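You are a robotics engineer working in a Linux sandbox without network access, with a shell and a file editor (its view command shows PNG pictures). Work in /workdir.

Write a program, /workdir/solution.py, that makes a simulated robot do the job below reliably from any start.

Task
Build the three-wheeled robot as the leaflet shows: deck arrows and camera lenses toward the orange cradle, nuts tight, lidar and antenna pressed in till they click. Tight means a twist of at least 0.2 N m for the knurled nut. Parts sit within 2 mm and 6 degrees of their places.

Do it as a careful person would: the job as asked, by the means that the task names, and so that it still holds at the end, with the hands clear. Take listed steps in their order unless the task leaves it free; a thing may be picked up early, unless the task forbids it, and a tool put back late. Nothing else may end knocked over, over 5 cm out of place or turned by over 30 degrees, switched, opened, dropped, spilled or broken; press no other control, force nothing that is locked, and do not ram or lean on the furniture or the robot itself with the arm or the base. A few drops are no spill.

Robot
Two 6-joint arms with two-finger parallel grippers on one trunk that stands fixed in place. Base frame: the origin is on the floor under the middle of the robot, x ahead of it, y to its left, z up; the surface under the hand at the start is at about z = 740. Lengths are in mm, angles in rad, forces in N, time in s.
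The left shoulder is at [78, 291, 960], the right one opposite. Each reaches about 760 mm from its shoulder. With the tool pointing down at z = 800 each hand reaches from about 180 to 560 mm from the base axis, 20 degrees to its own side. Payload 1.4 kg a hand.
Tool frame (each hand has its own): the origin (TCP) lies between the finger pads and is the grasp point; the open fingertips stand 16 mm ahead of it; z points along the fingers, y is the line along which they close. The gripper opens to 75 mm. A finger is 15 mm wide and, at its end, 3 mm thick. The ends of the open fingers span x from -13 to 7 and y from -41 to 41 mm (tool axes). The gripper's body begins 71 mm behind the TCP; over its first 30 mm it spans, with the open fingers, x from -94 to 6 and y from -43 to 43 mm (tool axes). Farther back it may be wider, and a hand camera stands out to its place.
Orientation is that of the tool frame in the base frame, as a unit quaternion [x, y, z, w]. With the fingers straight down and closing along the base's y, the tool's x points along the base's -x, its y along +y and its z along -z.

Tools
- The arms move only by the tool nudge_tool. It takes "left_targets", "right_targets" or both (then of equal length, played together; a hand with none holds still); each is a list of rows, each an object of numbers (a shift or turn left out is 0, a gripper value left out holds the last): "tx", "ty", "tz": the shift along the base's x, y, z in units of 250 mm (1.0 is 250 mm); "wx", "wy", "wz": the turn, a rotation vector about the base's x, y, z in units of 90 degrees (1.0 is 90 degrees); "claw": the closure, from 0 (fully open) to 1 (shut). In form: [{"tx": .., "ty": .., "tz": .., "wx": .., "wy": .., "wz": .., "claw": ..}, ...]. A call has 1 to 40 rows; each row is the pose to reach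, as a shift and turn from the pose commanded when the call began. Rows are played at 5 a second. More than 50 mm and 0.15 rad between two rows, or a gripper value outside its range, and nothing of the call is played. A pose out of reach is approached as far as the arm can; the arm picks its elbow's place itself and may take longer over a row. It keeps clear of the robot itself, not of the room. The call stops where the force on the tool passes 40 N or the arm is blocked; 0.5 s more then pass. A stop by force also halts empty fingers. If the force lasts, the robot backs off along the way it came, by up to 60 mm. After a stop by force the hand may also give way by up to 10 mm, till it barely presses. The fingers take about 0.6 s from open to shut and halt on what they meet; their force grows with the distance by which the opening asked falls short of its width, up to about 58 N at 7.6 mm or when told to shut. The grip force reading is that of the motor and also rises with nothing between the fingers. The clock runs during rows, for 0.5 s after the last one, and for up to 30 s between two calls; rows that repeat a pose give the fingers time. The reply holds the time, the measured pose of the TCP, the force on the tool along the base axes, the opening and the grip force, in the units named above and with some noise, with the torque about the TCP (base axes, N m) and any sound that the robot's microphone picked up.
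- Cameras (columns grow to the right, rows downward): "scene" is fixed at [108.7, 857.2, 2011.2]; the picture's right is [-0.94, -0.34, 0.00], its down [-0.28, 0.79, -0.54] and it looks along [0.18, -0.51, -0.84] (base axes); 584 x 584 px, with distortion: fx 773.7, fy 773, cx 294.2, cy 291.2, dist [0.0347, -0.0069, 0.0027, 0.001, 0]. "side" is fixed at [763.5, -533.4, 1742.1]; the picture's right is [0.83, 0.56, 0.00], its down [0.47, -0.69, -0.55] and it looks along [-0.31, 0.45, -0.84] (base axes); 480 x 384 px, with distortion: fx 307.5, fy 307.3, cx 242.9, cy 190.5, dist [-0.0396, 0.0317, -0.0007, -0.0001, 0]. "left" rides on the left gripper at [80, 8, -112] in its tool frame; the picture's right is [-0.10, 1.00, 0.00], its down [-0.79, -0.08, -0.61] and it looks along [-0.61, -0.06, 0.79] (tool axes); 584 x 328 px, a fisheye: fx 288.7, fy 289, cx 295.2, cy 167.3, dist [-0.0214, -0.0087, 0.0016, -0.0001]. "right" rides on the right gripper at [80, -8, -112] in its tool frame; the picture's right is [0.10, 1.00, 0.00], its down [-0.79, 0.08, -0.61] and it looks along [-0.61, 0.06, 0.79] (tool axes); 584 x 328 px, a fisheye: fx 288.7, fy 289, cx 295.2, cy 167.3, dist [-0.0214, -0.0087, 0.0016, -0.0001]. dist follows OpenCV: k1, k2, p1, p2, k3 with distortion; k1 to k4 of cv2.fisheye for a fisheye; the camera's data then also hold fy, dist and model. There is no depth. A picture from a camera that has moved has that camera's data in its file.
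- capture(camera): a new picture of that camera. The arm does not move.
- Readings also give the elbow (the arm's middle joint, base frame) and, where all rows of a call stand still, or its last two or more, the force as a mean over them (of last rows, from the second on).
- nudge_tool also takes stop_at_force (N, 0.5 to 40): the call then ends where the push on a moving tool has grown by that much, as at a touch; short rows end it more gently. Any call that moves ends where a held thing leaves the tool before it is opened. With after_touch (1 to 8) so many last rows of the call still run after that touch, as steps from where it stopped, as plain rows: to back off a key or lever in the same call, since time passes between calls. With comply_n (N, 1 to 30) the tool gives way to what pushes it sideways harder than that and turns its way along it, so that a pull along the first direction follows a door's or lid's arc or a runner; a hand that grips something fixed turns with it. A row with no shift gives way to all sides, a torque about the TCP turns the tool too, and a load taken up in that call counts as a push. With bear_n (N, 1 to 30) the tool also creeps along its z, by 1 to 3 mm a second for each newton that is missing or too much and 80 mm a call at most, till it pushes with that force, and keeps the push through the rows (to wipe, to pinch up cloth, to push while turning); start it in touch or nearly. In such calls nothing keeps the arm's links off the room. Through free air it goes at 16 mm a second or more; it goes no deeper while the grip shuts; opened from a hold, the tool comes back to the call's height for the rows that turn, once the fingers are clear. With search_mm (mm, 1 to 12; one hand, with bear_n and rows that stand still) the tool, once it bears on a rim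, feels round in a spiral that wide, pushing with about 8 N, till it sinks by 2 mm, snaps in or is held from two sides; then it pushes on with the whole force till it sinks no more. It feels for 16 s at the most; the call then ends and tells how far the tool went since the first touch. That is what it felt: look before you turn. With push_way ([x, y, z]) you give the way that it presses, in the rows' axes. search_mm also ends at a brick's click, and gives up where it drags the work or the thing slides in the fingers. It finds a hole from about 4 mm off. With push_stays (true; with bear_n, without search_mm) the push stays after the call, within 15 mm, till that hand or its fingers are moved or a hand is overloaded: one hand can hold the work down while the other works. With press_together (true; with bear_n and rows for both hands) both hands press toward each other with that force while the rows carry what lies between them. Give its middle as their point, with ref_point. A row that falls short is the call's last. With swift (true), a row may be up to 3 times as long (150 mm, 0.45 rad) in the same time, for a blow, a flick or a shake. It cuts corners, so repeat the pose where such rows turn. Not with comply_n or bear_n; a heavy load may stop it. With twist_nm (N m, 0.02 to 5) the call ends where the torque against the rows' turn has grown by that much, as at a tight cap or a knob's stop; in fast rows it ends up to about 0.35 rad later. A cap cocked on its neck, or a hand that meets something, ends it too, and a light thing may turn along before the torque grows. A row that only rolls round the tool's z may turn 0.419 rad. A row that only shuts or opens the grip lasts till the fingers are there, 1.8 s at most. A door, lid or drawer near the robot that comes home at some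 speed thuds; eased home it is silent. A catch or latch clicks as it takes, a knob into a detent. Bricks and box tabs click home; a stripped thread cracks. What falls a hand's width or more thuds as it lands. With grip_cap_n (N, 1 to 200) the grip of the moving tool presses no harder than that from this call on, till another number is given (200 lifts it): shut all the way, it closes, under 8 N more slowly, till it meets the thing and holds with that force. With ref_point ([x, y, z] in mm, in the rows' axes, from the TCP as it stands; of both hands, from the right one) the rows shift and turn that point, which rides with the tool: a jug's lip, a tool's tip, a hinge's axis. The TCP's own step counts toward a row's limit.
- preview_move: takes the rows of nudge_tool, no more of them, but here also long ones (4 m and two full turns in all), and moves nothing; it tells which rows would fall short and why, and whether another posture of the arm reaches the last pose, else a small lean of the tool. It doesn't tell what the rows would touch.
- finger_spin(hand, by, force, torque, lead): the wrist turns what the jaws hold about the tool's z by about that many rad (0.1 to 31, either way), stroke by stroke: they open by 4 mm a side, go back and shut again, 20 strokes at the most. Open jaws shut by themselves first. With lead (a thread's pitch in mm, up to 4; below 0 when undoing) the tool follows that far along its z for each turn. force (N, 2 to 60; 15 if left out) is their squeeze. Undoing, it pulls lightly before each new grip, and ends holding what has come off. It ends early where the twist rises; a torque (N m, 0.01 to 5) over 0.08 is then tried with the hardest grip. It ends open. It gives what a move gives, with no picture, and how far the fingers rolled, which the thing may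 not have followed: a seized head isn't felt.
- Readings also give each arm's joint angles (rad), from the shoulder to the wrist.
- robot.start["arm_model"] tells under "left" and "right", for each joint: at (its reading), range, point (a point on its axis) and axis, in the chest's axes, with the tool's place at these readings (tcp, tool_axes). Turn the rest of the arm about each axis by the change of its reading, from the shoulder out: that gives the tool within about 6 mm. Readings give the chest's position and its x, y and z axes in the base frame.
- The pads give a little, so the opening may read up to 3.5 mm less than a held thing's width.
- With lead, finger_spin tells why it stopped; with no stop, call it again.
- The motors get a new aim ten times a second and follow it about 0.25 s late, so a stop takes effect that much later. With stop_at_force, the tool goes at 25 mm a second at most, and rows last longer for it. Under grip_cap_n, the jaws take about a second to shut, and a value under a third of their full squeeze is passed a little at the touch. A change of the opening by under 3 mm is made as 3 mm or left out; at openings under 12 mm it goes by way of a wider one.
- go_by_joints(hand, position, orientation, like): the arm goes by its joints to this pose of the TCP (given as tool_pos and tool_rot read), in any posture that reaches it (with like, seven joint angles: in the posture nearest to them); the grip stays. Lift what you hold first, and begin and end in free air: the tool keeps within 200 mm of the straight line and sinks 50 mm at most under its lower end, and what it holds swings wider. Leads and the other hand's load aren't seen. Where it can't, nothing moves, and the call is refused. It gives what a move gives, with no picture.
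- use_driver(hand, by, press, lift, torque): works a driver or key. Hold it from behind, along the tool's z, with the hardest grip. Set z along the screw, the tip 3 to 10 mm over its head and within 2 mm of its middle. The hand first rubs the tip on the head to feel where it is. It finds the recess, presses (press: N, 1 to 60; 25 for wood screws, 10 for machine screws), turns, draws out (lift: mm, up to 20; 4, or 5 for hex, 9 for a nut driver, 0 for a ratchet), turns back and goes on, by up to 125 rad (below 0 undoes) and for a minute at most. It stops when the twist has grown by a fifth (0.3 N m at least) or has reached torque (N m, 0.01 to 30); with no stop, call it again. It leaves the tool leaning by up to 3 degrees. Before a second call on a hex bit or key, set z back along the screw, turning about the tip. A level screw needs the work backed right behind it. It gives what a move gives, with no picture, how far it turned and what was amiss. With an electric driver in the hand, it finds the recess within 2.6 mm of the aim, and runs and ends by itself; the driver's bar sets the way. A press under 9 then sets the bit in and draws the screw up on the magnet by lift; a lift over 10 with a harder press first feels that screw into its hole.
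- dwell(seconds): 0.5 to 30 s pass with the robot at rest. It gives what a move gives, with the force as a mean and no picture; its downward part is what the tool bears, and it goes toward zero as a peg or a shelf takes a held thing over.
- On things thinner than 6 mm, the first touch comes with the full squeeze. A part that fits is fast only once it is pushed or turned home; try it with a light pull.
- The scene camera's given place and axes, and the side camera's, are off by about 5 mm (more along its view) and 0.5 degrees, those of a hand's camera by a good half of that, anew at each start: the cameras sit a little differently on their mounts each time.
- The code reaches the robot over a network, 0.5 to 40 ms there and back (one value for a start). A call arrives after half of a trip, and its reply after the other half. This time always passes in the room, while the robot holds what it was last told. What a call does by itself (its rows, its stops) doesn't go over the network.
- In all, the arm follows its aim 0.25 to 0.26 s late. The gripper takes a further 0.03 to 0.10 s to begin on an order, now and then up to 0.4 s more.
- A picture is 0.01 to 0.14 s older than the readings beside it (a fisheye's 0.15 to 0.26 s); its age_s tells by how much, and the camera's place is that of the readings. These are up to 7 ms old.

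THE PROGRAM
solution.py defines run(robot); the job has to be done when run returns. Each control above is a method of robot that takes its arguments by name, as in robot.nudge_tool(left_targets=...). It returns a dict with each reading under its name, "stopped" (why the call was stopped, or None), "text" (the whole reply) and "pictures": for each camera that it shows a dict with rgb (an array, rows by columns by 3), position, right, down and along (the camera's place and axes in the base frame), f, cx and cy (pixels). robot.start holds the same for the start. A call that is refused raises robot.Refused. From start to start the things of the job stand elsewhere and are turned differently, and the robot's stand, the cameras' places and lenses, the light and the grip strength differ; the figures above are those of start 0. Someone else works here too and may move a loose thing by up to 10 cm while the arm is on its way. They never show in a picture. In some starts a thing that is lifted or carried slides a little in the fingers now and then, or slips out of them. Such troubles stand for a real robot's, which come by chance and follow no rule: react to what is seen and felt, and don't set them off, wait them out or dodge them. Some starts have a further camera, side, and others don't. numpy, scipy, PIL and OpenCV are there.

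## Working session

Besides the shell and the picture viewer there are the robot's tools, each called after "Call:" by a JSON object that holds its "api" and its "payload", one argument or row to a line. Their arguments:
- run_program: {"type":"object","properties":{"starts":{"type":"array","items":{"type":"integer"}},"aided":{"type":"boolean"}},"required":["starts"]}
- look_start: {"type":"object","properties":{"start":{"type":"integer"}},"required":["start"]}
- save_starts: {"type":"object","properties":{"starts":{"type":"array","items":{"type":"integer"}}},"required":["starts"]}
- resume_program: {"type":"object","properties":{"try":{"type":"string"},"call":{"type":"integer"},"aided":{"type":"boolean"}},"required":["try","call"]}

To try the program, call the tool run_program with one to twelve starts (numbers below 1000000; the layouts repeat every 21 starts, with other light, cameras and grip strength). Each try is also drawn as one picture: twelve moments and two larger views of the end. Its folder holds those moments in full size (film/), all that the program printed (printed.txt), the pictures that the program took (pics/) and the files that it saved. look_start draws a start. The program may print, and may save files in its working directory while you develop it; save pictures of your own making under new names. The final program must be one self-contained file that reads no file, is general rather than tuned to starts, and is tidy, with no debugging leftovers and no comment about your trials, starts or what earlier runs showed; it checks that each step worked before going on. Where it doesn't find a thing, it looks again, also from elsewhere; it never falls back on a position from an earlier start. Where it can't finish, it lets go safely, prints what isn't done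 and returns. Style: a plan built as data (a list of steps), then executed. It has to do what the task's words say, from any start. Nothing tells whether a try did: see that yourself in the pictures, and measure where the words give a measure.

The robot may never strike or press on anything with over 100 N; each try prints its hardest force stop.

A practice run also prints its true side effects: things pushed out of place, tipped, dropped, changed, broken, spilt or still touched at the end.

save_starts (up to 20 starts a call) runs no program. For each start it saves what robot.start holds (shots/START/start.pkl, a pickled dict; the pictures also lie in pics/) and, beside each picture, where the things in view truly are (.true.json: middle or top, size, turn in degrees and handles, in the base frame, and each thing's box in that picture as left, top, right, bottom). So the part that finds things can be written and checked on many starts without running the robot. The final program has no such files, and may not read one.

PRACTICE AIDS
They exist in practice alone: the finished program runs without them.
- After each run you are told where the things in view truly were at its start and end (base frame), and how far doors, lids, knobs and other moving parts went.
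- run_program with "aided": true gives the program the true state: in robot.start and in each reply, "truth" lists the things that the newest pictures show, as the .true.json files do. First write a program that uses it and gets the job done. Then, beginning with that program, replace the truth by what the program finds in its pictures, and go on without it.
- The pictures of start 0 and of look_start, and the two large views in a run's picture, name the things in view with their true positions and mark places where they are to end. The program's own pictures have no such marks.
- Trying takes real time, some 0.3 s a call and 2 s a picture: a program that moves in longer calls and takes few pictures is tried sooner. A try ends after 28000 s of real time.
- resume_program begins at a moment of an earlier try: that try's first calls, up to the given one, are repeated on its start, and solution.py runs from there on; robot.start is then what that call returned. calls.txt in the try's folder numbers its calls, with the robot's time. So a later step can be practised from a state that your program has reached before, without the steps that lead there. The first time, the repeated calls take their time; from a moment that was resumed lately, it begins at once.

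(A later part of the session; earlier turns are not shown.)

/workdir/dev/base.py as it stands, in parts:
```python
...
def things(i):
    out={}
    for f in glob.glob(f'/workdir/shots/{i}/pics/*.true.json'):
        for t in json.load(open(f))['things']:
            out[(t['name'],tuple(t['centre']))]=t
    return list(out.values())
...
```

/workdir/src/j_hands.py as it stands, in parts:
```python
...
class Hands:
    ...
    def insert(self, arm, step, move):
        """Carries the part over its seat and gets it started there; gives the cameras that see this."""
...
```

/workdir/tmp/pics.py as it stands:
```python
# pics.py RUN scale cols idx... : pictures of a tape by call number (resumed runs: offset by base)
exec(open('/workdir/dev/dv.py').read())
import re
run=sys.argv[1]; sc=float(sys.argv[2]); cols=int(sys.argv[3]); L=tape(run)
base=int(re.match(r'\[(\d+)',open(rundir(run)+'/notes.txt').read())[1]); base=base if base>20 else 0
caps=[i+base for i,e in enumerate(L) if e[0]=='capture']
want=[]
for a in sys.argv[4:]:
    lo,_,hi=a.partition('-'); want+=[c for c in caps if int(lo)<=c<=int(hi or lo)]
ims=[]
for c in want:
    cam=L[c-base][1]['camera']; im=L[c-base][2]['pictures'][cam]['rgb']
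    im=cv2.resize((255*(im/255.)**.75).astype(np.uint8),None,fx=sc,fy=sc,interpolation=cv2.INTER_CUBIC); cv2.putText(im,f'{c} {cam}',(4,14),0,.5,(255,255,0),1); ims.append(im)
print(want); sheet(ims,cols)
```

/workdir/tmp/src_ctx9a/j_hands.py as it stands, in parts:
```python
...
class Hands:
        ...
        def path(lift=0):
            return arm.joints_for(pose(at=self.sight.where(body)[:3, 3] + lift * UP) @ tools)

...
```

```bash
cd /workdir && cat src/a_math.py src/b_shapes.py src/e_search.py
```

```text
"""Builds the three-wheeled robot of the leaflet with two soft arms.

Every part has a model of convex solids. Fitting these models to the edges in the pictures tells where
the parts are and, in the same filter, how far the arms truly are from their readings. A planner picks
hand and grasp so that both the pick and the seat can be reached, by way of the bench where need be.
PLAN lists the leaflet's steps; each is checked by eye and by feel before the next one begins.
Lengths are in mm, angles in rad unless a name or a call says degrees.
"""
import itertools
from contextlib import suppress
from dataclasses import dataclass

import cv2
import numpy as np
from numpy import radians
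from numpy.lib.stride_tricks import sliding_window_view
from numpy.linalg import norm
from scipy.spatial import ConvexHull
from scipy.spatial.distance import cdist
from scipy.spatial.transform import Rotation

BENCH = 740.0
UP = np.array([0.0, 0.0, 1.0])
HANDS = ("left", "right")


# ---------------------------------------------------------------- poses

def pose(rotation=np.eye(3), at=(0, 0, 0)):
    rotation, at = np.asarray(rotation, float), np.asarray(at, float)
    out = np.zeros(np.broadcast_shapes(rotation.shape[:-2], at.shape[:-1]) + (4, 4))
    out[..., :3, :3], out[..., :3, 3], out[..., 3, 3] = rotation, at, 1
    return out


def turn(axis, angle):
    """The pose (or poses) turned about x, y or z."""
    angle = np.asarray(angle, float)
    i, j = {"x": (1, 2), "y": (2, 0), "z": (0, 1)}[axis]
    out = np.tile(np.eye(4), angle.shape + (1, 1))
    out[..., i, i] = out[..., j, j] = np.cos(angle)
    out[..., j, i], out[..., i, j] = np.sin(angle), -np.sin(angle)
    return out


def shift(x=0.0, y=0.0, z=0.0):
    return pose(at=np.stack(np.broadcast_arrays(x, y, z), -1))


def inverse(frame):
    back = np.swapaxes(frame[..., :3, :3], -1, -2)
    return pose(back, -(back @ frame[..., :3, 3:])[..., 0])


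def carry(frame, points):
    """Points of a frame (or of each of several) in the frame's parent."""
    return np.asarray(points, float) @ np.swapaxes(frame[..., :3, :3], -1, -2) + (
        frame[..., None, :3, 3] if frame.ndim > 2 else frame[:3, 3])


def spin(vector):
    return Rotation.from_rotvec(vector).as_matrix()


def twisted(frame, twist):
    """The frame shifted by twist[:3] and turned about its own origin by twist[3:], in its parent's axes."""
    return pose(spin(twist[..., 3:]) @ frame[:3, :3], frame[:3, 3] + twist[..., :3])


def twist_between(start, end):
    return np.r_[end[:3, 3] - start[:3, 3], Rotation.from_matrix(end[:3, :3] @ start[:3, :3].T).as_rotvec()]


def twist_at(offset):
    """Takes a twist to a point that lies at this offset from the twist's own."""
    out = np.eye(6)
    out[:3, 3:] = np.cross(np.eye(3), offset).T
    return out


def twist_axes(frame):
    return np.kron(np.eye(2), frame[:3, :3])


def unit(vectors):
    return vectors / np.maximum(norm(vectors, axis=-1, keepdims=True), 1e-12)


def spread(*sigmas):
    """Covariance of a pose from its spread in x, y, z (mm) and about x, y, z (degrees)."""
    return np.diag(np.r_[sigmas[:3], radians(sigmas[3:])] ** 2)


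# ---------------------------------------------------------------- arm geometry

SIDE = {"left": -1, "right": 1}
JOINT_LOW = np.array([-2.55, -1.535, 0.035, -1.535, -1.535, -2.059])
JOINT_HIGH = np.array([2.55, 2.059, 3.054, 1.535, 1.535, 2.059])
LINKS = np.array([(0, 0, 0), (20, 0, 0), (0, 0, 264), (-60, 0, 245), (0, 0, 74), (0, 0, 0), (44, 0, 166.3)], float)
JOINT_AXES = "zyyyxz"


def arm_base(hand):
    return np.array([60.0, -300.0 * SIDE[hand], 960.0])


def arm_frames(hand, joints, longer=0):
    """The frames of the six joints and of the tool, with an upper arm that is this much longer than drawn."""
    frame, frames = pose(at=arm_base(hand)), []
    for k, axis in enumerate(JOINT_AXES):
        frame = frame @ pose(at=LINKS[k] + UP * longer * (k == 2)) @ turn(axis, joints[..., k])
        frames.append(frame)
    return frames + [frame @ pose(at=LINKS[6])]


def tool_at(hand, joints, longer=0):
    return arm_frames(hand, joints, longer)[-1]


def jacobian(hand, joints, point, longer=0):
    frames = arm_frames(hand, joints, longer)
    axes = np.array([frame[:3, "xyz".index(axis)] for frame, axis in zip(frames, JOINT_AXES)])
    levers = point - np.array([frame[:3, 3] for frame in frames[:6]])
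    return np.vstack([np.cross(axes, levers).T, axes.T])


def joints_for(hand, tool, longer=0):
    """Joint angles for tool poses; nan where the arm is too short."""
    wrist = tool[..., :3, 3] - tool[..., :3, :3] @ LINKS[6] - arm_base(hand)
    heading = np.arctan2(wrist[..., 1], wrist[..., 0])
    m = turn("z", -heading) @ tool
    pitch = np.arctan2(m[..., 0, 2], m[..., 2, 2]) % (2 * np.pi)
    out = np.hypot(wrist[..., 0], wrist[..., 1]) - LINKS[1, 0] - LINKS[4, 2] * np.sin(pitch)
    high = wrist[..., 2] - LINKS[4, 2] * np.cos(pitch)
    upper, fore = norm(LINKS[2]) + longer, norm(LINKS[3])
    cosine = (out ** 2 + high ** 2 - upper ** 2 - fore ** 2) / (2 * upper * fore)
    bend = np.arccos(np.where(abs(cosine) <= 1, cosine, np.nan))
    shoulder = np.arctan2(out, high) - np.arctan2(fore * np.sin(bend), upper + fore * np.cos(bend))
    elbow = bend + np.arctan2(-LINKS[3, 0], LINKS[3, 2])
    return np.stack([heading, shoulder, elbow, pitch - shoulder - elbow,
                     -np.arcsin(np.clip(m[..., 1, 2], -1, 1)), np.arctan2(m[..., 1, 0], m[..., 1, 1])], -1)


def gravity_load(hand, joints):
    """Roughly the arm's own weight on each joint, N m."""
    frames = arm_frames(hand, joints)
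    masses = [(1, 1.4, (0, 0, 132)), (2, 1.0, (-45, 0, 125)), (3, 0.45, (45, 0, 65)), (5, 0.9, (3, 0, 50))]
    load = np.zeros(6)
    for link, mass, middle in masses:
        load[:link + 1] -= 0.00981 * mass * jacobian(hand, joints, carry(frames[link], middle))[2, :link + 1]
    return load


# ---------------------------------------------------------------- shapes

# Tones of a face that looks up (brightness and two colour differences, the bench being 1, 0, 0), then
# how much its brightness and its hue vary.
MATERIALS = {
    "unknown": (0.85, 0.01, 0.02, 0.6, 0.08), "bench": (1, 0, 0, 0.13, 0.016), "shadow": (0.8, 0, 0, 0.16, 0.018),
    "gloom": (0.6, 0, 0, 0.35, 0.02), "fixture": (1.13, 0.01, 0.01, 0.22, 0.016), "gripper": (0.55, 0.01, 0.01, 0.3, 0.02),
    "black": (0.47, 0, 0, 0.3, 0.02), "ink": (0.28, 0, -0.01, 0.3, 0.03), "dark": (0.6, 0, 0, 0.2, 0.018),
    "hole": (0.3, 0.01, 0.02, 0.65, 0.06), "rubber": (0.43, 0, -0.01, 0.32, 0.035), "rim": (0.4, -0.07, -0.04, 0.45, 0.08),
    "steel": (1.05, 0.01, 0, 0.33, 0.016), "alloy": (1.4, 0.02, 0.01, 0.24, 0.016), "case": (0.8, 0, 0, 0.2, 0.018),
    "plate": (1.5, 0.03, 0.015, 0.19, 0.016), "white": (1.72, 0.04, 0.05, 0.14, 0.02), "label": (1.6, 0.03, 0.05, 0.35, 0.05),
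    "paper": (1.55, 0.07, 0.1, 0.28, 0.025), "wood": (0.86, 0.1, 0.21, 0.28, 0.04), "teal": (0.97, -0.33, -0.16, 0.16, 0.06),
    "orange": (1.07, 0.48, 0.52, 0.25, 0.1), "red": (0.67, 0.5, 0.3, 0.22, 0.1), "brass": (1.05, 0.17, 0.45, 0.33, 0.07),
    "yellow": (1.34, 0.21, 0.72, 0.18, 0.08), "purple": (0.78, 0.16, -0.26, 0.22, 0.04),
    "fins": (0.66, 0.15, -0.25, 0.25, 0.04), "blue": (0.55, -0.1, -0.24, 0.25, 0.1),
}
MATERIAL = {name: index for index, name in enumerate(MATERIALS)}
MATERIAL_TABLE = np.array(list(MATERIALS.values()), np.float32)
WHITE = np.array([1.68, 1.63, 1.59])
TO_TONES = np.array([[1 / 3, 1 / 3, 1 / 3], [0.6, -0.6, 0], [0.3, 0.3, -0.6]]).T


def lit(material, upness):
    """Tones of a material on a face whose normal has this upward part."""
    light = np.clip(0.5 + 0.5 * upness, 0.42, 1).astype(np.float32)
    return MATERIAL_TABLE[material, :3] * light[..., None] ** np.array([1, 0.7, 0.7], np.float32)


def shades(tones):
    """Tones as the log of the brightness and a hue that hardly depends on it."""
    return np.concatenate([np.log(tones[..., :1] + 0.08), tones[..., 1:] / (tones[..., :1] + 0.15)], -1)


def likeness(seen, expected, material):
    """Log likelihood of the shades seen where a material should show the expected ones."""
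    bright, hue = MATERIAL_TABLE[material, 3], MATERIAL_TABLE[material, 4]
    miss = (seen - expected) ** 2
    return -np.log(bright * hue * hue) - 3.5 * np.log1p((miss[..., 0] / bright ** 2 + (miss[..., 1] + miss[..., 2]) / hue ** 2) / 4)


def prism(outline, bottom, top, material):
    return np.array([(x, y, z) for z in (bottom, top) for x, y in outline], float), material


def box(xs, ys, zs, material):
    return prism(list(itertools.product(xs, ys)), *zs, material)


def cylinder(radius, bottom, top, material, at=(0, 0), top_radius=None, sides=24):
    angles = np.arange(sides) * 2 * np.pi / sides
    ring = np.c_[np.cos(angles), np.sin(angles), 0 * angles] * 2 / (1 + np.cos(np.pi / sides))
    return np.vstack([ring * radius + (*at, bottom), ring * (top_radius or radius) + (*at, top)]), material


def moved(frame, solids):
    return [(carry(frame, points), material) for points, material in solids]


def threefold(solids):
    return [solid for k in range(3) for solid in moved(turn("z", k * 2 * np.pi / 3), solids)]


class Shape:
    """Convex solids, with points along their edges and over their faces."""

    def __init__(self, solids, step=2.0):
        self.solids = solids
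        self.corners = np.vstack([points for points, _ in solids])
        self.middle = (self.corners.min(0) + self.corners.max(0)) / 2
        self.radius = norm(self.corners - self.middle, axis=1).max()
        planes, edges, faces, first = [], [], [], 0
        for points, material in solids:
            hull = ConvexHull(points)
            face = np.argmax(abs(hull.equations[:, None] - hull.equations).max(2) < 1e-4, axis=1)
            planes.append(hull.equations[np.unique(face)])
            for i, neighbours in enumerate(hull.neighbors):
                for j in neighbours[(neighbours > i) & (face[neighbours] != face[i])]:
                    a, b = np.intersect1d(hull.simplices[i], hull.simplices[j])
                    count = max(1, int(norm(points[a] - points[b]) / step))
                    edges += [(first + a, first + b, (k + 0.5) / count, *hull.equations[i, :3], *hull.equations[j, :3])
                              for k in range(count)]
                faces.append((points[hull.simplices[i]], hull.equations[i, :3], MATERIAL[material]))
            first += len(points)
        self.planes = np.vstack(planes)
        self.starts = np.cumsum([0] + [len(p) for p in planes[:-1]])
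        self.plane_solid = np.repeat(np.arange(len(planes)), [len(p) for p in planes])
        self.materials = np.array([MATERIAL[material] for _, material in solids])
        edges = np.array(edges)
        self.edge_ends, self.edge_part = edges[:, :2].astype(int), edges[:, 2:3]
        a, b = self.corners[self.edge_ends.T]
        self.edge_points, self.edge_ways = a + (b - a) * self.edge_part, unit(b - a)
        self.edge_faces = edges[:, 3:6], edges[:, 6:9]
        self.edge_round = (edges[:, 3:6] * edges[:, 6:9]).sum(1) > 0.85
        self._cover(faces)

    def _cover(self, faces, count=6000, keep=700):
        """Spreads points over the outside, more densely on the scarcer materials, so that any first few cover it evenly."""
        corners, normals, materials = (np.array(column) for column in zip(*faces))
        areas = norm(np.cross(corners[:, 1] - corners[:, 0], corners[:, 2] - corners[:, 0]), axis=1) / 2
        random = np.random.default_rng(0)
        face = random.choice(len(areas), count, p=areas / areas.sum())
        points = (corners[face] * random.dirichlet((1, 1, 1), count)[..., None]).sum(1)
        outer = self.distance(points + 0.02 * normals[face]) > 0
        points, normals, materials = points[outer], normals[face[outer]], materials[face[outer]]
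        self.material_areas = np.bincount(materials) * areas.sum() / count
        features = np.c_[points, 0.15 * self.radius * normals, 99 * materials].astype(np.float32)
        density, apart, order = self.material_areas[materials] ** -0.4, np.full(len(points), np.inf), [0]
        while len(order) < keep:
            apart = np.minimum(apart, cdist(features[order[-1:]], features, "sqeuclidean")[0] * density)
            order.append(apart.argmax())
        self.skin, self.skin_normals, self.skin_materials = points[order], normals[order], materials[order]

    def skin_areas(self, count=None):
        """The area that each of the first points of the skin stands for."""
        materials = self.skin_materials[:count]
        return self.material_areas[materials] / np.bincount(materials)[materials]

    def distance(self, points):
        """Distance from the surface, negative inside (too small off corners)."""
        planes, points = self.planes.astype(np.float32), points.astype(np.float32).T
        return np.min([(part[:, :3] @ points + part[:, 3:]).max(0) for part in np.split(planes, self.starts[1:])], 0)

    def hit(self, origin, ways):
        """Depth (inf for a miss), material and normal at which rays from one point meet the shape."""
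        heights = (self.planes[:, :3] @ origin + self.planes[:, 3]).astype(np.float32)
        slopes = (ways @ self.planes[:, :3].T).astype(np.float32) + np.float32(1e-12)
        depths = -heights / slopes
        entries = np.where(slopes < 0, depths, -np.inf)
        enter = np.maximum.reduceat(entries, self.starts, axis=1)
        leave = np.minimum.reduceat(np.where(slopes < 0, np.inf, depths), self.starts, axis=1)
        enter = np.where((enter < leave) & (enter > 0), enter, np.inf)
        solid = enter.argmin(1)
        plane = np.where(self.plane_solid == solid[:, None], entries, -np.inf).argmax(1)
        return enter.min(1), self.materials[solid], self.planes[plane, :3]


# ---------------------------------------------------------------- finding bodies

class Canvas:
    """A picture, with how well the bodies known so far explain each of its pixels."""

    def __init__(self, sight, picture, skip=None):
        grid = np.stack(np.meshgrid(*(np.arange(0.5, n, 2) for n in picture.size)), -1)
        self.picture, self.skip, self.rays, self.shown = picture, skip, picture.rays(grid), picture.shows(grid)
        self.layers = np.dstack([shades(picture.tones), np.zeros(picture.size[::-1], np.float32)])
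        self.depth = np.zeros(self.shown.shape, np.float32)
        self.bench = np.zeros(self.shown.shape, bool)
        self.paint(sight)

    def paint(self, sight, body=None):
        """Works out what to expect, all over or round one body."""
        self.camera = sight.where(self.picture)
        low, high = np.zeros(2, int), np.array(self.shown.shape[::-1])
        if body:
            pixels = self.picture.pixels(carry(inverse(self.camera) @ sight.where(body), body.shape.edge_points)) / 2
            low, high = np.maximum(low, pixels.min(0).astype(int) - 4), np.minimum(high, pixels.max(0).astype(int) + 5)
        if (high <= low).any():
            return
        part, full = np.s_[low[1]:high[1], low[0]:high[0]], np.s_[2 * low[1]:2 * high[1], 2 * low[0]:2 * high[0]]
        rays = self.rays.reshape(*self.shown.shape, 3)[part]
        depth, material, normal = sight.cast(self.picture, rays.reshape(-1, 3), self.skip)
        depth, material = depth.reshape(rays.shape[:2]), material.reshape(rays.shape[:2])
        self.depth[part] = cv2.erode(depth.astype(np.float32), np.ones((3, 3))) * self.shown[part]
        self.bench[part] = ~np.isin(material, [MATERIAL[name] for name in ("unknown", "gripper", "paper")])
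        seen = self.layers[full][..., :3]
        expected = np.dstack([shades(lit(material, normal[:, 2].reshape(depth.shape))), material]).astype(np.float32)
        expected = np.pad(expected.repeat(2, 0).repeat(2, 1), ((2, 2), (2, 2), (0, 0)), "edge")
        beside = [expected[i:i + seen.shape[0], j:j + seen.shape[1]] for i, j in ((2, 2), (0, 0), (0, 4), (4, 0), (4, 4))]
        best = explained(seen, beside[0][..., :3], beside[0][..., 3].astype(int))
        for other in beside[1:]:
            differs = abs(other - beside[0]).max(2) > 0.1
            best[differs] = np.maximum(best[differs], explained(seen[differs], other[differs, :3], other[differs, 3].astype(int)))
        self.layers[full + (3,)] = best

    def clues(self, material):
        """Lines of sight, to what is known there, of the pixels that look like this material and are not explained; and weights."""
        layers = self.layers[:2 * self.shown.shape[0]:2, :2 * self.shown.shape[1]:2]
        best = np.max([likeness(layers[..., :3], shades(lit(material, np.array(upness))), material) for upness in (0.0, 1.0)], 0)
        gain = np.clip(best - layers[..., 3] - 1, 0, 3) * (self.bench & (self.depth > 60))
        index = np.flatnonzero(gain)
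        depth = self.depth.ravel()[index]
        return self.rays[index] @ self.camera[:3, :3].T * depth[:, None], gain.ravel()[index] * depth / self.picture.focal[0]

    def gains(self, shape, frames, count):
        """For each pose of the shape, the gain in log likelihood over the pixels that it would cover, and their number.

        The fewer points of its skin are used, the rougher the poses are taken to be, and the less a mismatch costs.
        """
        relative = (inverse(self.camera) @ frames).astype(np.float32)
        out = np.zeros((2, len(frames)))
        middles = relative[:, :3, :3] @ shape.middle + relative[:, :3, 3]
        reach = 1.3 * shape.radius * self.picture.focal[0] / norm(middles, axis=1)
        near = np.flatnonzero(self.picture.shows(self.picture.pixels(middles), -reach[:, None], False))
        if len(near):
            turned = np.swapaxes(relative[near, :3, :3], 1, 2)
            points = shape.skin[:count].astype(np.float32) @ turned + relative[near, None, :3, 3]
            depth, pixels = norm(points, axis=2), self.picture.pixels(points)
            facing = -(shape.skin_normals[:count].astype(np.float32) @ turned * points).sum(2) / depth
            free = cv2.remap(self.depth, *np.moveaxis(pixels / 2 - 0.25, 2, 0).astype(np.float32), cv2.INTER_NEAREST)
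            area = np.maximum(facing, 0) * (free > depth - 12) * (self.picture.focal[0] / np.maximum(depth, 250)) ** 2
            area *= shape.skin_areas(count)
            seen, material = sample(self.layers, pixels), shape.skin_materials[:count]
            expected = shades(lit(material, frames[near, 2, :3] @ shape.skin_normals[:count].T))
            gain = np.clip(likeness(seen[..., :3], expected, material) - seen[..., 3], -min(4, count / 40), 6)
            out[:, near] = (gain * area).sum(1), area.sum(1)
        return out

    def align(self, sight, body, cov):
        """The twist, of those that this covariance allows, that best lays the body on its colours."""
        frame, root, random = sight.where(body), np.linalg.cholesky(cov), sight.random

        def merit(crowd):
            gain, area = self.gains(body.shape, twisted(frame, crowd @ root.T), 700 if body.shape.radius > 80 else 250)
            return gain - 0.02 * np.median(area) * (crowd ** 2).sum(1)

        crowd = random.normal(size=(500, 6)) * random.uniform(0.5, 1.6, (500, 1))
        crowd = crowd[np.argsort(-merit(crowd))[:60]]
        for _ in range(24):
            a, b, c = (random.permutation(crowd) for _ in range(3))
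            crowd = np.vstack([crowd, a + random.uniform(0.2, 0.9, (60, 1)) * (b - c)])
            crowd = crowd[np.argsort(-merit(crowd))[:60]]
        return root @ crowd[0]


class Search:
    """Looks for bodies in several pictures at once, by trying poses against the colours that are still unexplained."""

    def __init__(self, sight, pictures, hints=None):
        self.sight, self.random, self.hints = sight, sight.random, hints or {}
        self.canvases = [Canvas(sight, picture) for picture in pictures]

    def merit(self, kind, frames, count):
        """Gain of each pose, in which a tilt or a place above the bench counts a little against it, and gain per pixel."""
        gain, area = sum(canvas.gains(SHAPES[kind], frames, count) for canvas in self.canvases)
        known, lift = KINDS[kind], self.lift(kind, frames)
        tilt = np.arccos(np.clip(frames[:, 2, :3] @ np.array([*known.stances, *known.tumbles])[:, 2, :3].T, -1, 1)).min(1)
        doubt = 0.02 * np.minimum(lift, 4) + 0.002 * lift + 0.05 * (tilt / known.tilts) ** 2
        inside = self.sight.on_bench(frames[:, :3, 3], -30) & ((frames[:, 0, 3] > 180) | (abs(frames[:, 1, 3]) > 450))
        return np.where(inside, gain - np.minimum(abs(gain), 10000) * doubt, -np.inf), gain / np.maximum(area, 1)

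    @staticmethod
    def lift(kind, frames):
        return (frames[:, 2, :3] @ SHAPES[kind].corners.T).min(1) + frames[:, 2, 3] - BENCH

    def guesses(self, kind, material, count, stances):
        """Poses that put a point of this material on an unexplained pixel of its colour."""
        shape = SHAPES[kind]
        clues = [canvas.clues(material) for canvas in self.canvases]
        weights = np.concatenate([weight for _, weight in clues]).astype(float)
        if not len(weights):
            return np.zeros((0, 4, 4))
        pick = self.random.choice(len(weights), count, p=weights / weights.sum())
        ways = np.vstack([way for way, _ in clues])[pick]
        origins = np.repeat([canvas.camera[:3, 3] for canvas in self.canvases], [len(way) for way, _ in clues], 0)[pick]
        frames = turn("z", KINDS[kind].swing * self.random.uniform(-1, 1, count)) @ self.random.choice(stances, count)
        raised = self.random.exponential(30 if kind in self.hints else 8, count) * (self.random.random(count) < 0.3)
        beneath = np.clip((origins + ways)[:, 2] - BENCH, 0, STUD_TOP) * (self.random.random(count) < 0.5 * (kind in self.hints))
        frames[:, 2, 3] = KINDS[kind].raised * np.where(beneath > 12, beneath, raised) - self.lift(kind, frames)
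        ways = unit(ways)
        choices = self.random.choice(np.flatnonzero(shape.skin_materials == material), (count, 4))
        facing = np.einsum("nij,nkj,ni->nk", frames[:, :3, :3], shape.skin_normals[choices], ways)
        points = np.einsum("nij,nj->ni", frames[:, :3, :3], shape.skin[choices[np.arange(count), facing.argmin(1)]])
        run = (frames[:, 2, 3] + points[:, 2] - origins[:, 2]) / np.minimum(ways[:, 2], -0.05)
        frames[:, :2, 3] = (origins + ways * run[:, None] - points)[:, :2]
        return frames

    def shaken(self, kind, frames, size, count):
        """So many poses near each of these, the first being the pose itself."""
        shape, known = SHAPES[kind], KINDS[kind]
        sigma = np.array([shape.radius, shape.radius, 25 * known.raised, 5 * known.tilts, 5 * known.tilts, 1.5]) * size
        twists = self.random.normal(size=(len(frames), count, 6)) * sigma * (self.random.random((len(frames), count, 6)) < 0.6)
        twists[:, 0] = 0
        twists, frames = twists.reshape(-1, 6), frames.repeat(count, 0)
        out = self.turned(kind, frames, spin(twists[:, 3:]))
        out[:, :3, 3] += twists[:, :3]
        lift = self.lift(kind, out)
        out[:, 2, 3] -= np.where((lift < 0) | (self.random.random(len(out)) < 0.2) & twists.any(1), lift, 0)
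        return out

    @staticmethod
    def turned(kind, frames, rotations):
        middle = SHAPES[kind].middle
        turned = rotations @ frames[..., :3, :3]
        return pose(turned, frames[..., :3, 3] + (frames[..., :3, :3] - turned) @ middle)

    def refined(self, kind, frames, rounds):
        for keep, size, count in rounds:
            tried = self.shaken(kind, frames[:keep], size, 28)
            merit = self.merit(kind, tried, count)[0].reshape(-1, 28)
            frames = tried.reshape(-1, 28, 4, 4)[np.arange(len(merit)), merit.argmax(1)][np.argsort(-merit.max(1))]
        return frames

    def distinct(self, kind, frames, apart, angle, count):
        """The first few of these poses that differ from all before them in place or, turns that don't matter aside, in angle."""
        chosen = frames[:1]
        for frame in frames[1:]:
            likeness = np.einsum("nij,kij->nk", chosen[:, :3, :3], (frame @ KINDS[kind].turns)[:, :3, :3]).max(1)
            near = norm(chosen[:, :3, 3] - frame[:3, 3], axis=1) < apart
            if len(chosen) < count and not (near & (likeness > 1 + 2 * np.cos(angle))).any():
                chosen = np.concatenate([chosen, frame[None]])
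        return chosen

    def candidates(self, kind, tumbled, barred=(), least=0):
        """The likeliest few poses of one more body of this kind away from the barred places, with gains over the least."""
        known, radius, areas = KINDS[kind], SHAPES[kind].radius, SHAPES[kind].material_areas
        stances = np.array([*known.stances, *known.tumbles]) if tumbled else known.stances
        materials = np.flatnonzero((areas > 0.08 * areas.max()) & (np.arange(len(areas)) != MATERIAL["unknown"]))
        frames = np.concatenate([*(self.guesses(kind, material, 1400 // len(materials), stances) for material in materials),
                                 self.hints.get(kind, np.zeros((0, 4, 4)))])
        for place in barred:
            frames = frames[norm(frames[:, :3, 3] - place, axis=1) > 1.5 * radius]
        if not len(frames):
            return []
        frames = self.distinct(kind, frames[np.argsort(-self.merit(kind, frames, 48)[0])[:300]], radius, 0.9, 18)
        frames = self.refined(kind, frames, [(18, 0.25, 64), (14, 0.15, 96)])
        frames = self.refined(kind, self.distinct(kind, frames, radius / 2, 0.4, 6), [(6, 0.1, 128), (6, 0.05, 200)])
        if len(known.turns) < len(ROUND):
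            turns, first = turn("z", np.linspace(-1, 1, 90) * known.swing), frames[0, :3, :3]
            around = np.concatenate([self.turned(kind, frames[:1], axes @ turns[:, :3, :3] @ axes.T) for axes in (np.eye(3), first)])
            around = around[np.argsort(-self.merit(kind, around, 400)[0])]
            frames = np.concatenate([frames[:4], self.distinct(kind, around, radius, 0.4, 4)])
        frames = self.refined(kind, frames, [(8, 0.06, 300), (6, 0.04, 400)])
        frames = self.refined(kind, self.distinct(kind, frames, radius / 2, 0.4, 4), [(4, 0.025, 400), (4, 0.015, 400)])
        return [(frame, gain) for frame, gain, per_pixel in zip(frames, *self.merit(kind, frames, 700))
                if gain > least + 40 and per_pixel > 0.1]

    def fitted(self, kind, frame, most):
        """Adds a body and fits it to the pictures that show it best; gives it with the share of its edges that they show."""
        known, size = KINDS[kind], 2 + SHAPES[kind].radius / 40
        tilt = np.degrees(known.tilts)
        body = self.sight.add(kind, frame, spread(size, size, 0.1 + 3 * known.raised, tilt, tilt, 4))
        areas = np.array([canvas.gains(body.shape, frame[None], 100)[1, 0] for canvas in self.canvases])
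        shares = [self.sight.fit(self.canvases[k].picture, body, 0.33) for k in np.argsort(-areas)[:most] if areas[k] > 15]
        shares = [share for share in shares if share is not None]
        return body, sum(shares) / (len(shares) + 0.2)

    def find(self, kind):
        """Adds the body of this kind whose colours and edges are likeliest to the belief; None if there is no likely one.

        A part that is being handled may have tumbled, which is believed only if that also suits the colours better.
        """
        sight, tried, handled = self.sight, [], kind in self.hints
        for attempt in range(3):
            least = max((gain for share, gain, _ in tried if share > 0.36), default=0)
            for frame, gain in self.candidates(kind, attempt == 1, [frame[:3, 3] for *_, frame in tried if attempt == 2], least):
                before = sight.belief.copy()
                body, share = self.fitted(kind, frame, 4)
                tried.append((share * (share > 0.55 or attempt != 1), gain, sight.where(body)))
                note("  candidate", kind, frame[:3, 3], frame[2, :3], gain, share)  #dbg
                sight.forget(body)
                sight.belief = before
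                if share > 0.66 and not handled:
                    break
            share, _, frame = max(tried, key=lambda trial: trial[0] + 0.1 * np.log(trial[1]), default=(0, 0, None))
            if share > 0.36 and (attempt or not handled):
                body, _ = self.fitted(kind, frame, 8)
                for canvas in self.canvases:
                    canvas.paint(sight, body)
                return body
        return None
```

```bash
cd /workdir && for d in runs/045_*; do awk -v d=${d##*start} '/=== STEP/{s=$5" "$6} /TROUBLE/{print d,s,substr($0,1,130)} /relocate/{print d,s,substr($0,1,60)}' $d/notes.txt; done; echo; for d in runs/045_*; do awk '/=== STEP/{s=$6} /missed/{m[s]++} /  rub/{r[s]++} / down /{w[s]++} END{for(k in r) printf "%s:%d/%d ",k,m[k],r[k]; print ""}' $d/notes.txt; done
```

```text
274 7 computer [404 830s] relocate (battery) ([602.35 484.07 740.44])
274 7 computer [416 846s] relocate (battery) ([600.03 485.7  741.02])
274 11 long [598 1340s] relocate (stereo) ([ 430.94 -402.97  737.96])
274 11 long [607 1359s] relocate (stereo) ([ 431.05 -403.5   737.9 ])
274 11 long [616 1380s] relocate (stereo) ([ 430.95 -402.84  738.58])
274 11 long [660 1443s] relocate (stereo) ([ 430.97 -403.2   738.17])
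274 15 nut [1058 3159s] relocate (stereo) ([ 825.48 -439.96  742.68])
274 16 antenna [1194 3923s] relocate (stereo) ([ 631.83 -308.71  739.46])
274 17 lidar [1282 4171s] relocate (lidar) ([ 767.23 -404.96  739.71])
275 10 long [505 1082s] relocate (long nut) ([ 757.09 -372.86  762.34] [
275 10 long [520 1111s] relocate (long) ([ 761.23 -381.07  764.19])
275 15 nut [889 2943s] relocate (nut) ([ 759.13 -307.18  737.34])
275 15 nut [898 2958s] relocate (nut) ([ 754.6  -306.84  736.84])
275 15 nut [907 2971s] relocate (nut) ([ 756.88 -311.23  736.95])
275 15 nut [916 2985s] relocate (nut) ([ 755.28 -307.77  739.18])
278 12 upper [624 1371s] relocate (upper) ([ 564.32 -251.9   751.53])
278 14 nut [800 2188s] relocate (stereo) ([ 447.96 -452.44  737.91])
278 17 lidar [1087 3536s] relocate (lidar) ([ 551.34 -368.06  742.76])
280 4 short [248 529s] relocate (stereo) ([ 401.93 -167.    738.91])
280 7 computer [434 878s] TROUBLE the left arm was stopped: stopped in row 10 (left hand): the held thing left the tool; the commanded pose is no
280 7 computer [438 881s] relocate (computer) ([438.75 303.05 786.23])
280 7 computer [447 895s] relocate (computer) ([438.26 294.1  745.09])
282 7 computer [395 768s] relocate (computer) ([691.76 425.36 740.49])
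282 13 nut [748 1694s] TROUBLE the fingers catch on something beside the nut 
283 8 battery [472 963s] relocate (battery) ([704.21 402.08 741.  ])
283 18 stereo [1314 4753s] TROUBLE the stereo camera does not go into its seat 
283 18 stereo [1416 5151s] TROUBLE the stereo camera does not go into its seat 
283 18 stereo [1434 5180s] relocate (stereo) ([365.32   9.26 753.08])
283 18 stereo [1458 5207s] TROUBLE the right arm was stopped: stopped in row 9 (right hand): the held thing left the tool; the commanded pose is
283 18 stereo [1462 5209s] relocate (stereo) ([372.21   1.68 785.18])
286 7 computer [428 870s] relocate (computer) ([654.22 480.34 740.09])
286 18 stereo [1159 4116s] relocate (stereo) ([ 778.09 -294.21  737.89])
286 18 stereo [1178 4140s] TROUBLE the fingers do not get down beside the stereo camera 
286 18 stereo [1198 4161s] relocate (stereo) ([ 703.73 -288.41  741.39])
288 3 short [266 566s] relocate (upper stereo nut) ([ 565.82 -154.92  75
288 13 nut [857 2608s] TROUBLE the left arm was stopped: stopped in row 6 (left hand): the held thing left the tool; the commanded pose is no
288 13 nut [886 2711s] TROUBLE the left arm was stopped: stopped in row 6 (left hand): the held thing left the tool; the commanded pose is no
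291 7 computer [403 803s] relocate (computer) ([714.29 280.95 739.52])
291 7 computer [423 830s] TROUBLE the left arm was stopped: stopped in row 7 (left hand): the held thing left the tool; the commanded pose is now
291 7 computer [428 835s] relocate (computer) ([720.67 275.53 774.67])

battery:0/11 computer:0/5 lidar:0/7 nut:0/24 lower:0/9 drive:1/32 antenna:0/12 upper:2/20 long:0/20 short:0/21 stereo:0/6 
battery:0/6 computer:0/6 lidar:0/6 nut:0/18 lower:0/5 drive:0/21 antenna:0/3 upper:0/7 long:0/23 short:0/17 stereo:0/7 
battery:0/14 computer:0/7 lidar:0/5 nut:0/29 lower:0/1 drive:1/36 antenna:0/10 upper:0/2 long:0/23 short:0/19 stereo:0/4 
battery:0/11 computer:0/5 lidar:0/3 nut:0/18 lower:0/2 drive:1/43 antenna:0/2 upper:0/4 long:0/19 short:0/18 stereo:0/7 
battery:0/12 computer:0/9 lidar:0/6 nut:0/23 lower:0/4 drive:0/27 antenna:0/9 upper:0/7 long:0/18 short:0/29 stereo:0/3 
battery:0/10 computer:0/7 lidar:0/5 nut:0/28 lower:0/9 drive:0/19 antenna:0/10 upper:0/11 long:0/20 short:0/17 stereo:0/9 
battery:0/11 computer:0/7 lidar:0/7 nut:0/24 lower:0/7 drive:0/23 antenna:0/8 upper:0/4 long:0/23 short:0/13 stereo:9/140 
battery:0/13 computer:0/6 lidar:0/6 nut:0/21 lower:0/4 drive:1/42 antenna:0/8 upper:0/3 long:0/18 short:0/24 stereo:0/8 
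battery:0/15 computer:0/7 lidar:0/9 nut:0/24 lower:0/3 drive:2/54 antenna:0/9 upper:0/3 long:0/14 short:0/11 stereo:0/7 
battery:0/12 computer:0/6 lidar:0/6 nut:0/22 lower:0/4 drive:0/21 antenna:0/8 upper:0/3 long:0/15 short:0/17 stereo:0/5 
```

```bash
cd /workdir && grep -n "stereo" runs/045_start274/notes.txt | sed 's/  */ /g' | cut -c1-170 | awk -F'[][ ]' '$2>=590 && $2<=700 || $2>=1050 && $2<=1075|| $2>=1190 && $2<=1205' | head -70; python - <<'E'
import sys; sys.path.insert(0,'dev')
from base import things
for t in things(274%21):
    if t['name'].startswith('stereo'): print(t['centre'],t['yaw'])
E
```

```text
1212:[598 1340s] relocate (stereo) ([ 430.94 -402.97 737.96])
1213:[604 1348s] fit right stereo 0.64 137 (0.75 1728.97) moved [ 4.22 2.2 0.79 -1.09 -3.68 -0.89] sd [3.61 3.33 3.24 2.01 2.02 4.01]
1214:[604 1348s] fit right stereo 0.60 44 (0.48 1233.98) moved [ 2.58 -2.86 -3.52 1.88 -1.03 0.75] sd [2.38 2.02 2.1 1.26 0.88 0.64]
1215:[604 1348s] fit right stereo 0.82 34 (-0.99 1655.84) moved [ 1.81 -0.38 -1.15 0.02 -0.23 0.11] sd [1.33 1.19 1.23 0.59 0.51 0.41]
1216:[604 1348s] candidate stereo [ 425.05 -404.6 741.55] [0.05 0.03 1. ] 795.10 0.64
1217:[604 1348s] fit right stereo 0.71 107 (0.85 1686.87) moved [ 3.91 4.11 0.48 -1.55 -4.15 -3.38] sd [3.61 3.33 3.24 2.01 2.02 4.01]
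1218:[604 1348s] fit right stereo 0.62 43 (0.45 1256.24) moved [ 2.05 -2.49 -2.96 1.38 -0.64 0.5 ] sd [2.37 2.02 2.06 1.24 0.86 0.62]
1219:[604 1348s] fit right stereo 0.79 33 (-1.10 1534.92) moved [ 1.48 -0.16 -1.05 0.03 -0.23 0.13] sd [1.32 1.19 1.22 0.58 0.49 0.41]
1220:[604 1348s] candidate stereo [ 425.65 -406.48 741.14] [-0.06 -0.01 1. ] 882.63 0.66
1221:[604 1348s] fit right stereo 0.71 107 (0.85 1670.54) moved [-0.46 1.36 3.08 -0.85 -0.26 -0.42] sd [3.61 3.33 3.24 2.01 2.02 4.01]
1222:[604 1348s] fit right stereo 0.61 44 (0.43 1235.67) moved [ 0.89 -1.91 -2.85 0.7 -0.03 0.19] sd [2.37 2.02 2.04 1.12 0.81 0.59]
1223:[604 1348s] fit right stereo 0.79 32 (-1.09 1504.50) moved [ 0.68 -0.25 -0.45 0. -0.09 0.06] sd [1.32 1.18 1.21 0.56 0.5 0.41]
1224:[604 1348s] found stereo [ 431.06 -403.47 737.9 ]
1229:[607 1359s] relocate (stereo) ([ 431.05 -403.5 737.9 ])
1231:[613 1367s] fit right stereo 0.72 103 (0.56 1663.77) moved [ 1.72 1.95 0.03 0.21 0.14 -1.89] sd [3.63 3.23 3.2 2.01 2.02 4.01]
1232:[613 1367s] fit right stereo 0.75 46 (0.75 1374.40) moved [ 0.55 -1.48 -1.9 1.17 -0.53 0.12] sd [2.35 1.92 2.05 0.76 0.68 0.46]
1233:[613 1367s] fit right stereo 0.79 38 (-0.97 2002.71) moved [ 0.7 -0.32 -0.56 -0.04 -0.36 0.22] sd [1.41 1.04 1.16 0.56 0.53 0.39]
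1234:[613 1367s] candidate stereo [ 428.59 -404. 740.59] [0.01 0.01 1. ] 1018.27 0.71
1235:[613 1367s] fit right stereo 0.83 78 (0.57 1667.99) moved [-0.15 1.44 2.27 -0.5 0.55 -0.12] sd [3.63 3.23 3.2 2.01 2.02 4.01]
1236:[613 1367s] fit right stereo 0.59 64 (0.74 1386.89) moved [-0.28 -1.83 -1.55 0.73 -0.29 0.15] sd [2.36 2. 1.93 1.08 0.85 0.45]
1237:[613 1367s] fit right stereo 0.79 37 (-0.95 2029.61) moved [ 0.79 -0.47 -0.8 -0.29 -0.51 0.08] sd [1.4 1.07 1.1 0.68 0.64 0.37]
1238:[613 1367s] found stereo [ 430.96 -402.81 738.58]
1243:[616 1380s] relocate (stereo) ([ 430.95 -402.84 738.58])
1244:[622 1388s] candidate stereo [ 521.63 -230.75 751.98] [-1. -0.02 0. ] 43.84 0.00
1245:[622 1389s] found stereo None
1257:[657 1431s] fit right stereo 0.76 102 (2.66 2068.04) moved [ 1.23 -0.07 -0.34 -0.34 0.12 -1.07] sd [3.22 3.03 3.17 2. 2.01 4. ]
1258:[657 1431s] fit right stereo 0.69 129 (0.56 1705.54) moved [ 0.89 1.33 -0.44 0.05 0.55 0.02] sd [2.51 1.39 1.73 0.72 0.89 0.53]
1259:[657 1431s] fit right stereo 0.64 71 (0.68 1258.23) moved [ 0.86 -3.01 -0.78 -0.13 0.02 -0.16] sd [2.06 1.64 1.37 0.57 0.57 0.35]
1260:[657 1431s] fit right stereo 0.96 45 (0.31 1070.26) moved [ 0.78 -0.02 0.13 0. -0.1 0.08] sd [1.22 0.74 1.15 0.48 0.45 0.29]
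1261:[657 1431s] candidate stereo [ 428.52 -403.05 740.3 ] [-0. -0.01 1. ] 7393.47 0.73
1262:[657 1431s] fit right stereo 0.77 97 (2.68 2071.50) moved [-0.47 0. 0.57 0.01 -0.24 0.11] sd [3.22 3.03 3.17 2. 2.01 4. ]
1263:[657 1431s] fit right stereo 0.71 118 (0.58 1710.79) moved [ 0.72 1.33 -0.11 0.03 0.36 0.03] sd [2.58 1.38 1.72 0.66 1.21 0.59]
1264:[657 1431s] fit right stereo 0.65 72 (0.68 1258.08) moved [ 0.83 -3.02 -0.76 -0.15 -0.05 -0.15] sd [2.06 1.64 1.35 0.56 0.6 0.35]
1265:[657 1431s] fit right stereo 0.96 44 (0.31 1070.73) moved [ 0.73 -0.08 0.16 -0.01 -0.09 0.07] sd [1.22 0.73 1.13 0.48 0.49 0.29]
1266:[657 1431s] fit scene stereo 0.91 50 (1.68 607.00) moved [ 0.28 -0.11 -0.92 0.15 0.26 0.09] sd [0.75 0.6 0.96 0.47 0.48 0.25]
1267:[657 1431s] fit right stereo 0.77 32 (-1.02 1954.93) moved [ 0.6 -0.32 -0.07 -0.18 -0.71 0.24] sd [0.42 0.48 0.61 0.41 0.43 0.24]
1268:[657 1431s] fit side stereo 0.80 25 (-0.09 128.57) moved [-0.03 -0.06 0.27 0. 0.02 -0. ] sd [0.43 0.34 1.19 0.38 0.4 0.21]
1269:[657 1431s] found stereo [ 430.96 -403.19 738.16]
1274:[660 1443s] relocate (stereo) ([ 430.97 -403.2 738.17])
1276:[666 1451s] fit right stereo 0.38 28 (0.57 299.47) moved [ 0.36 1.08 0.12 0.12 -0.56 1.68] sd [3.62 3.6 3.93 2.01 2.02 4.01]
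1277:[666 1451s] candidate stereo [ 827.93 -441.16 740.95] [-0.04 0.02 1. ] 267.26 0.32
1278:[666 1451s] fit right stereo 0.44 39 (0.67 292.95) moved [ 0.8 1.45 0.64 0.01 -0.54 0.79] sd [3.62 3.59 3.92 2.01 2.02 4.01]
1279:[666 1451s] candidate stereo [ 824.62 -440.48 741.33] [ 0.04 -0.03 1. ] 259.45 0.37
1280:[666 1451s] fit right stereo 0.24 17 (1.66 131.41) moved [-0.25 0.01 0.08 0.04 -0.05 0.09] sd [3.13 3.05 3.12 2. 2.01 4. ]
1281:[666 1451s] candidate stereo [449.49 25.3 740.48] [0. 0.01 1. ] 178.46 0.00
1282:[666 1451s] fit right stereo 0.27 14 (1.96 112.86) moved [ 1.61 -0.56 -1.09 0.17 -0.45 0.01] sd [3.13 3.05 3.12 2. 2.01 4. ]
1283:[666 1451s] candidate stereo [450.21 25.69 741.03] [-0.01 0.03 1. ] 167.56 0.00
1284:[666 1451s] fit right stereo 0.48 38 (0.80 291.54) moved [ 0.74 -0.58 1.26 -0.2 -0.31 -1.48] sd [3.62 3.59 3.92 2.01 2.02 4.01]
1285:[666 1451s] found stereo [ 825.31 -439.76 742.28]
1905:[1058 3159s] relocate (stereo) ([ 825.48 -439.96 742.68])
1906:[1064 3169s] fit right stereo 0.55 9 (2.67 136.45) moved [ 3.68 -2.12 -1.06 1.63 -0.22 -9.98] sd [3.47 3.19 3.27 2.01 2.02 4.01]
1907:[1064 3169s] candidate stereo [ 600.66 -296.06 740.23] [-0.02 -0. 1. ] 204.53 0.46
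1908:[1064 3169s] fit right stereo 0.57 11 (4.21 77.62) moved [-0.55 -1.66 -0.93 1.14 -0.4 -6.33] sd [3.47 3.21 3.3 2.01 2.02 4.01]
1909:[1064 3169s] candidate stereo [ 631.87 -306.4 740.82] [0.01 0.02 1. ] 188.47 0.47
1910:[1064 3169s] fit right stereo 0.37 21 (4.02 83.52) moved [ 1.92 0.57 0.19 0.42 0.08 -7.38] sd [3.47 3.19 3.27 2.01 2.02 4.01]
1911:[1064 3169s] candidate stereo [ 601.27 -296.11 740.75] [-0.02 -0.02 1. ] 229.53 0.31
1912:[1064 3169s] fit right stereo 0.45 25 (0.07 402.82) moved [-1.27 2.84 -0.95 0.39 -0.36 3.51] sd [3.47 3.16 3.22 2.01 2.02 4.01]
1913:[1064 3169s] candidate stereo [ 509.18 -340.66 741.04] [-0.01 0.03 1. ] 109.59 0.37
1914:[1064 3169s] fit right stereo 0.00 6 (-2.68 26.53) moved [0. 0. 0. 0. 0. 0.] sd [3.35 3.17 3.29 2.01 2.03 4.01]
1915:[1064 3169s] fit right stereo 0.59 11 (3.81 93.67) moved [ 0.62 -1.15 -0.6 0.68 -0.22 -3.34] sd [3.47 3.21 3.3 2.01 2.02 4.01]
1916:[1064 3169s] found stereo [ 632. -308.73 739.43]
2085:[1194 3923s] relocate (stereo) ([ 631.83 -308.71 739.46])
2088:[1200 3933s] fit right stereo 0.12 93 (0.26 1386.25) moved [-0.87 -0.64 0.57 0.34 -0.09 1.69] sd [3.47 3.19 3.2 2.01 2.02 4. ]
2089:[1200 3933s] candidate stereo [ 410.77 -372.97 753.18] [-1. 0.04 -0.01] 328.72 0.00
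2090:[1200 3933s] fit right stereo 0.59 41 (0.56 661.84) moved [ 1.9 6.62 -1.33 0.8 -1.58 19.97] sd [3.47 3.2 3.2 2.01 2.02 4. ]
2091:[1200 3933s] candidate stereo [ 461.73 -393.49 752.89] [-1. -0.02 -0.03] 257.89 0.49
2092:[1200 3933s] fit right stereo 0.16 20 (0.41 285.71) moved [ 5.19 -0.75 1.09 -0.16 -1.01 3.12] sd [3.07 3.09 3.14 2. 2.01 4. ]
2093:[1200 3933s] candidate stereo [613.92 -5.57 772.57] [-0. -1. -0.01] 266.18 0.00
2094:[1200 3933s] fit right stereo 0.35 47 (0.16 708.84) moved [ 2.49 -0.08 -0.15 0.86 -1.72 1.16] sd [3.48 3.19 3.2 2.01 2.02 4. ]
2095:[1200 3933s] candidate stereo [ 436.93 -407.15 751.56] [-1. 0. -0.01] 99.95 0.29
[424.0, -402.0, 754.0] 61.0
```

```bash
cd /workdir && timeout 300 python tmp/pics.py 045_274 1.5 2 598-604 660
```

```text
[598, 601, 604, 660]
```

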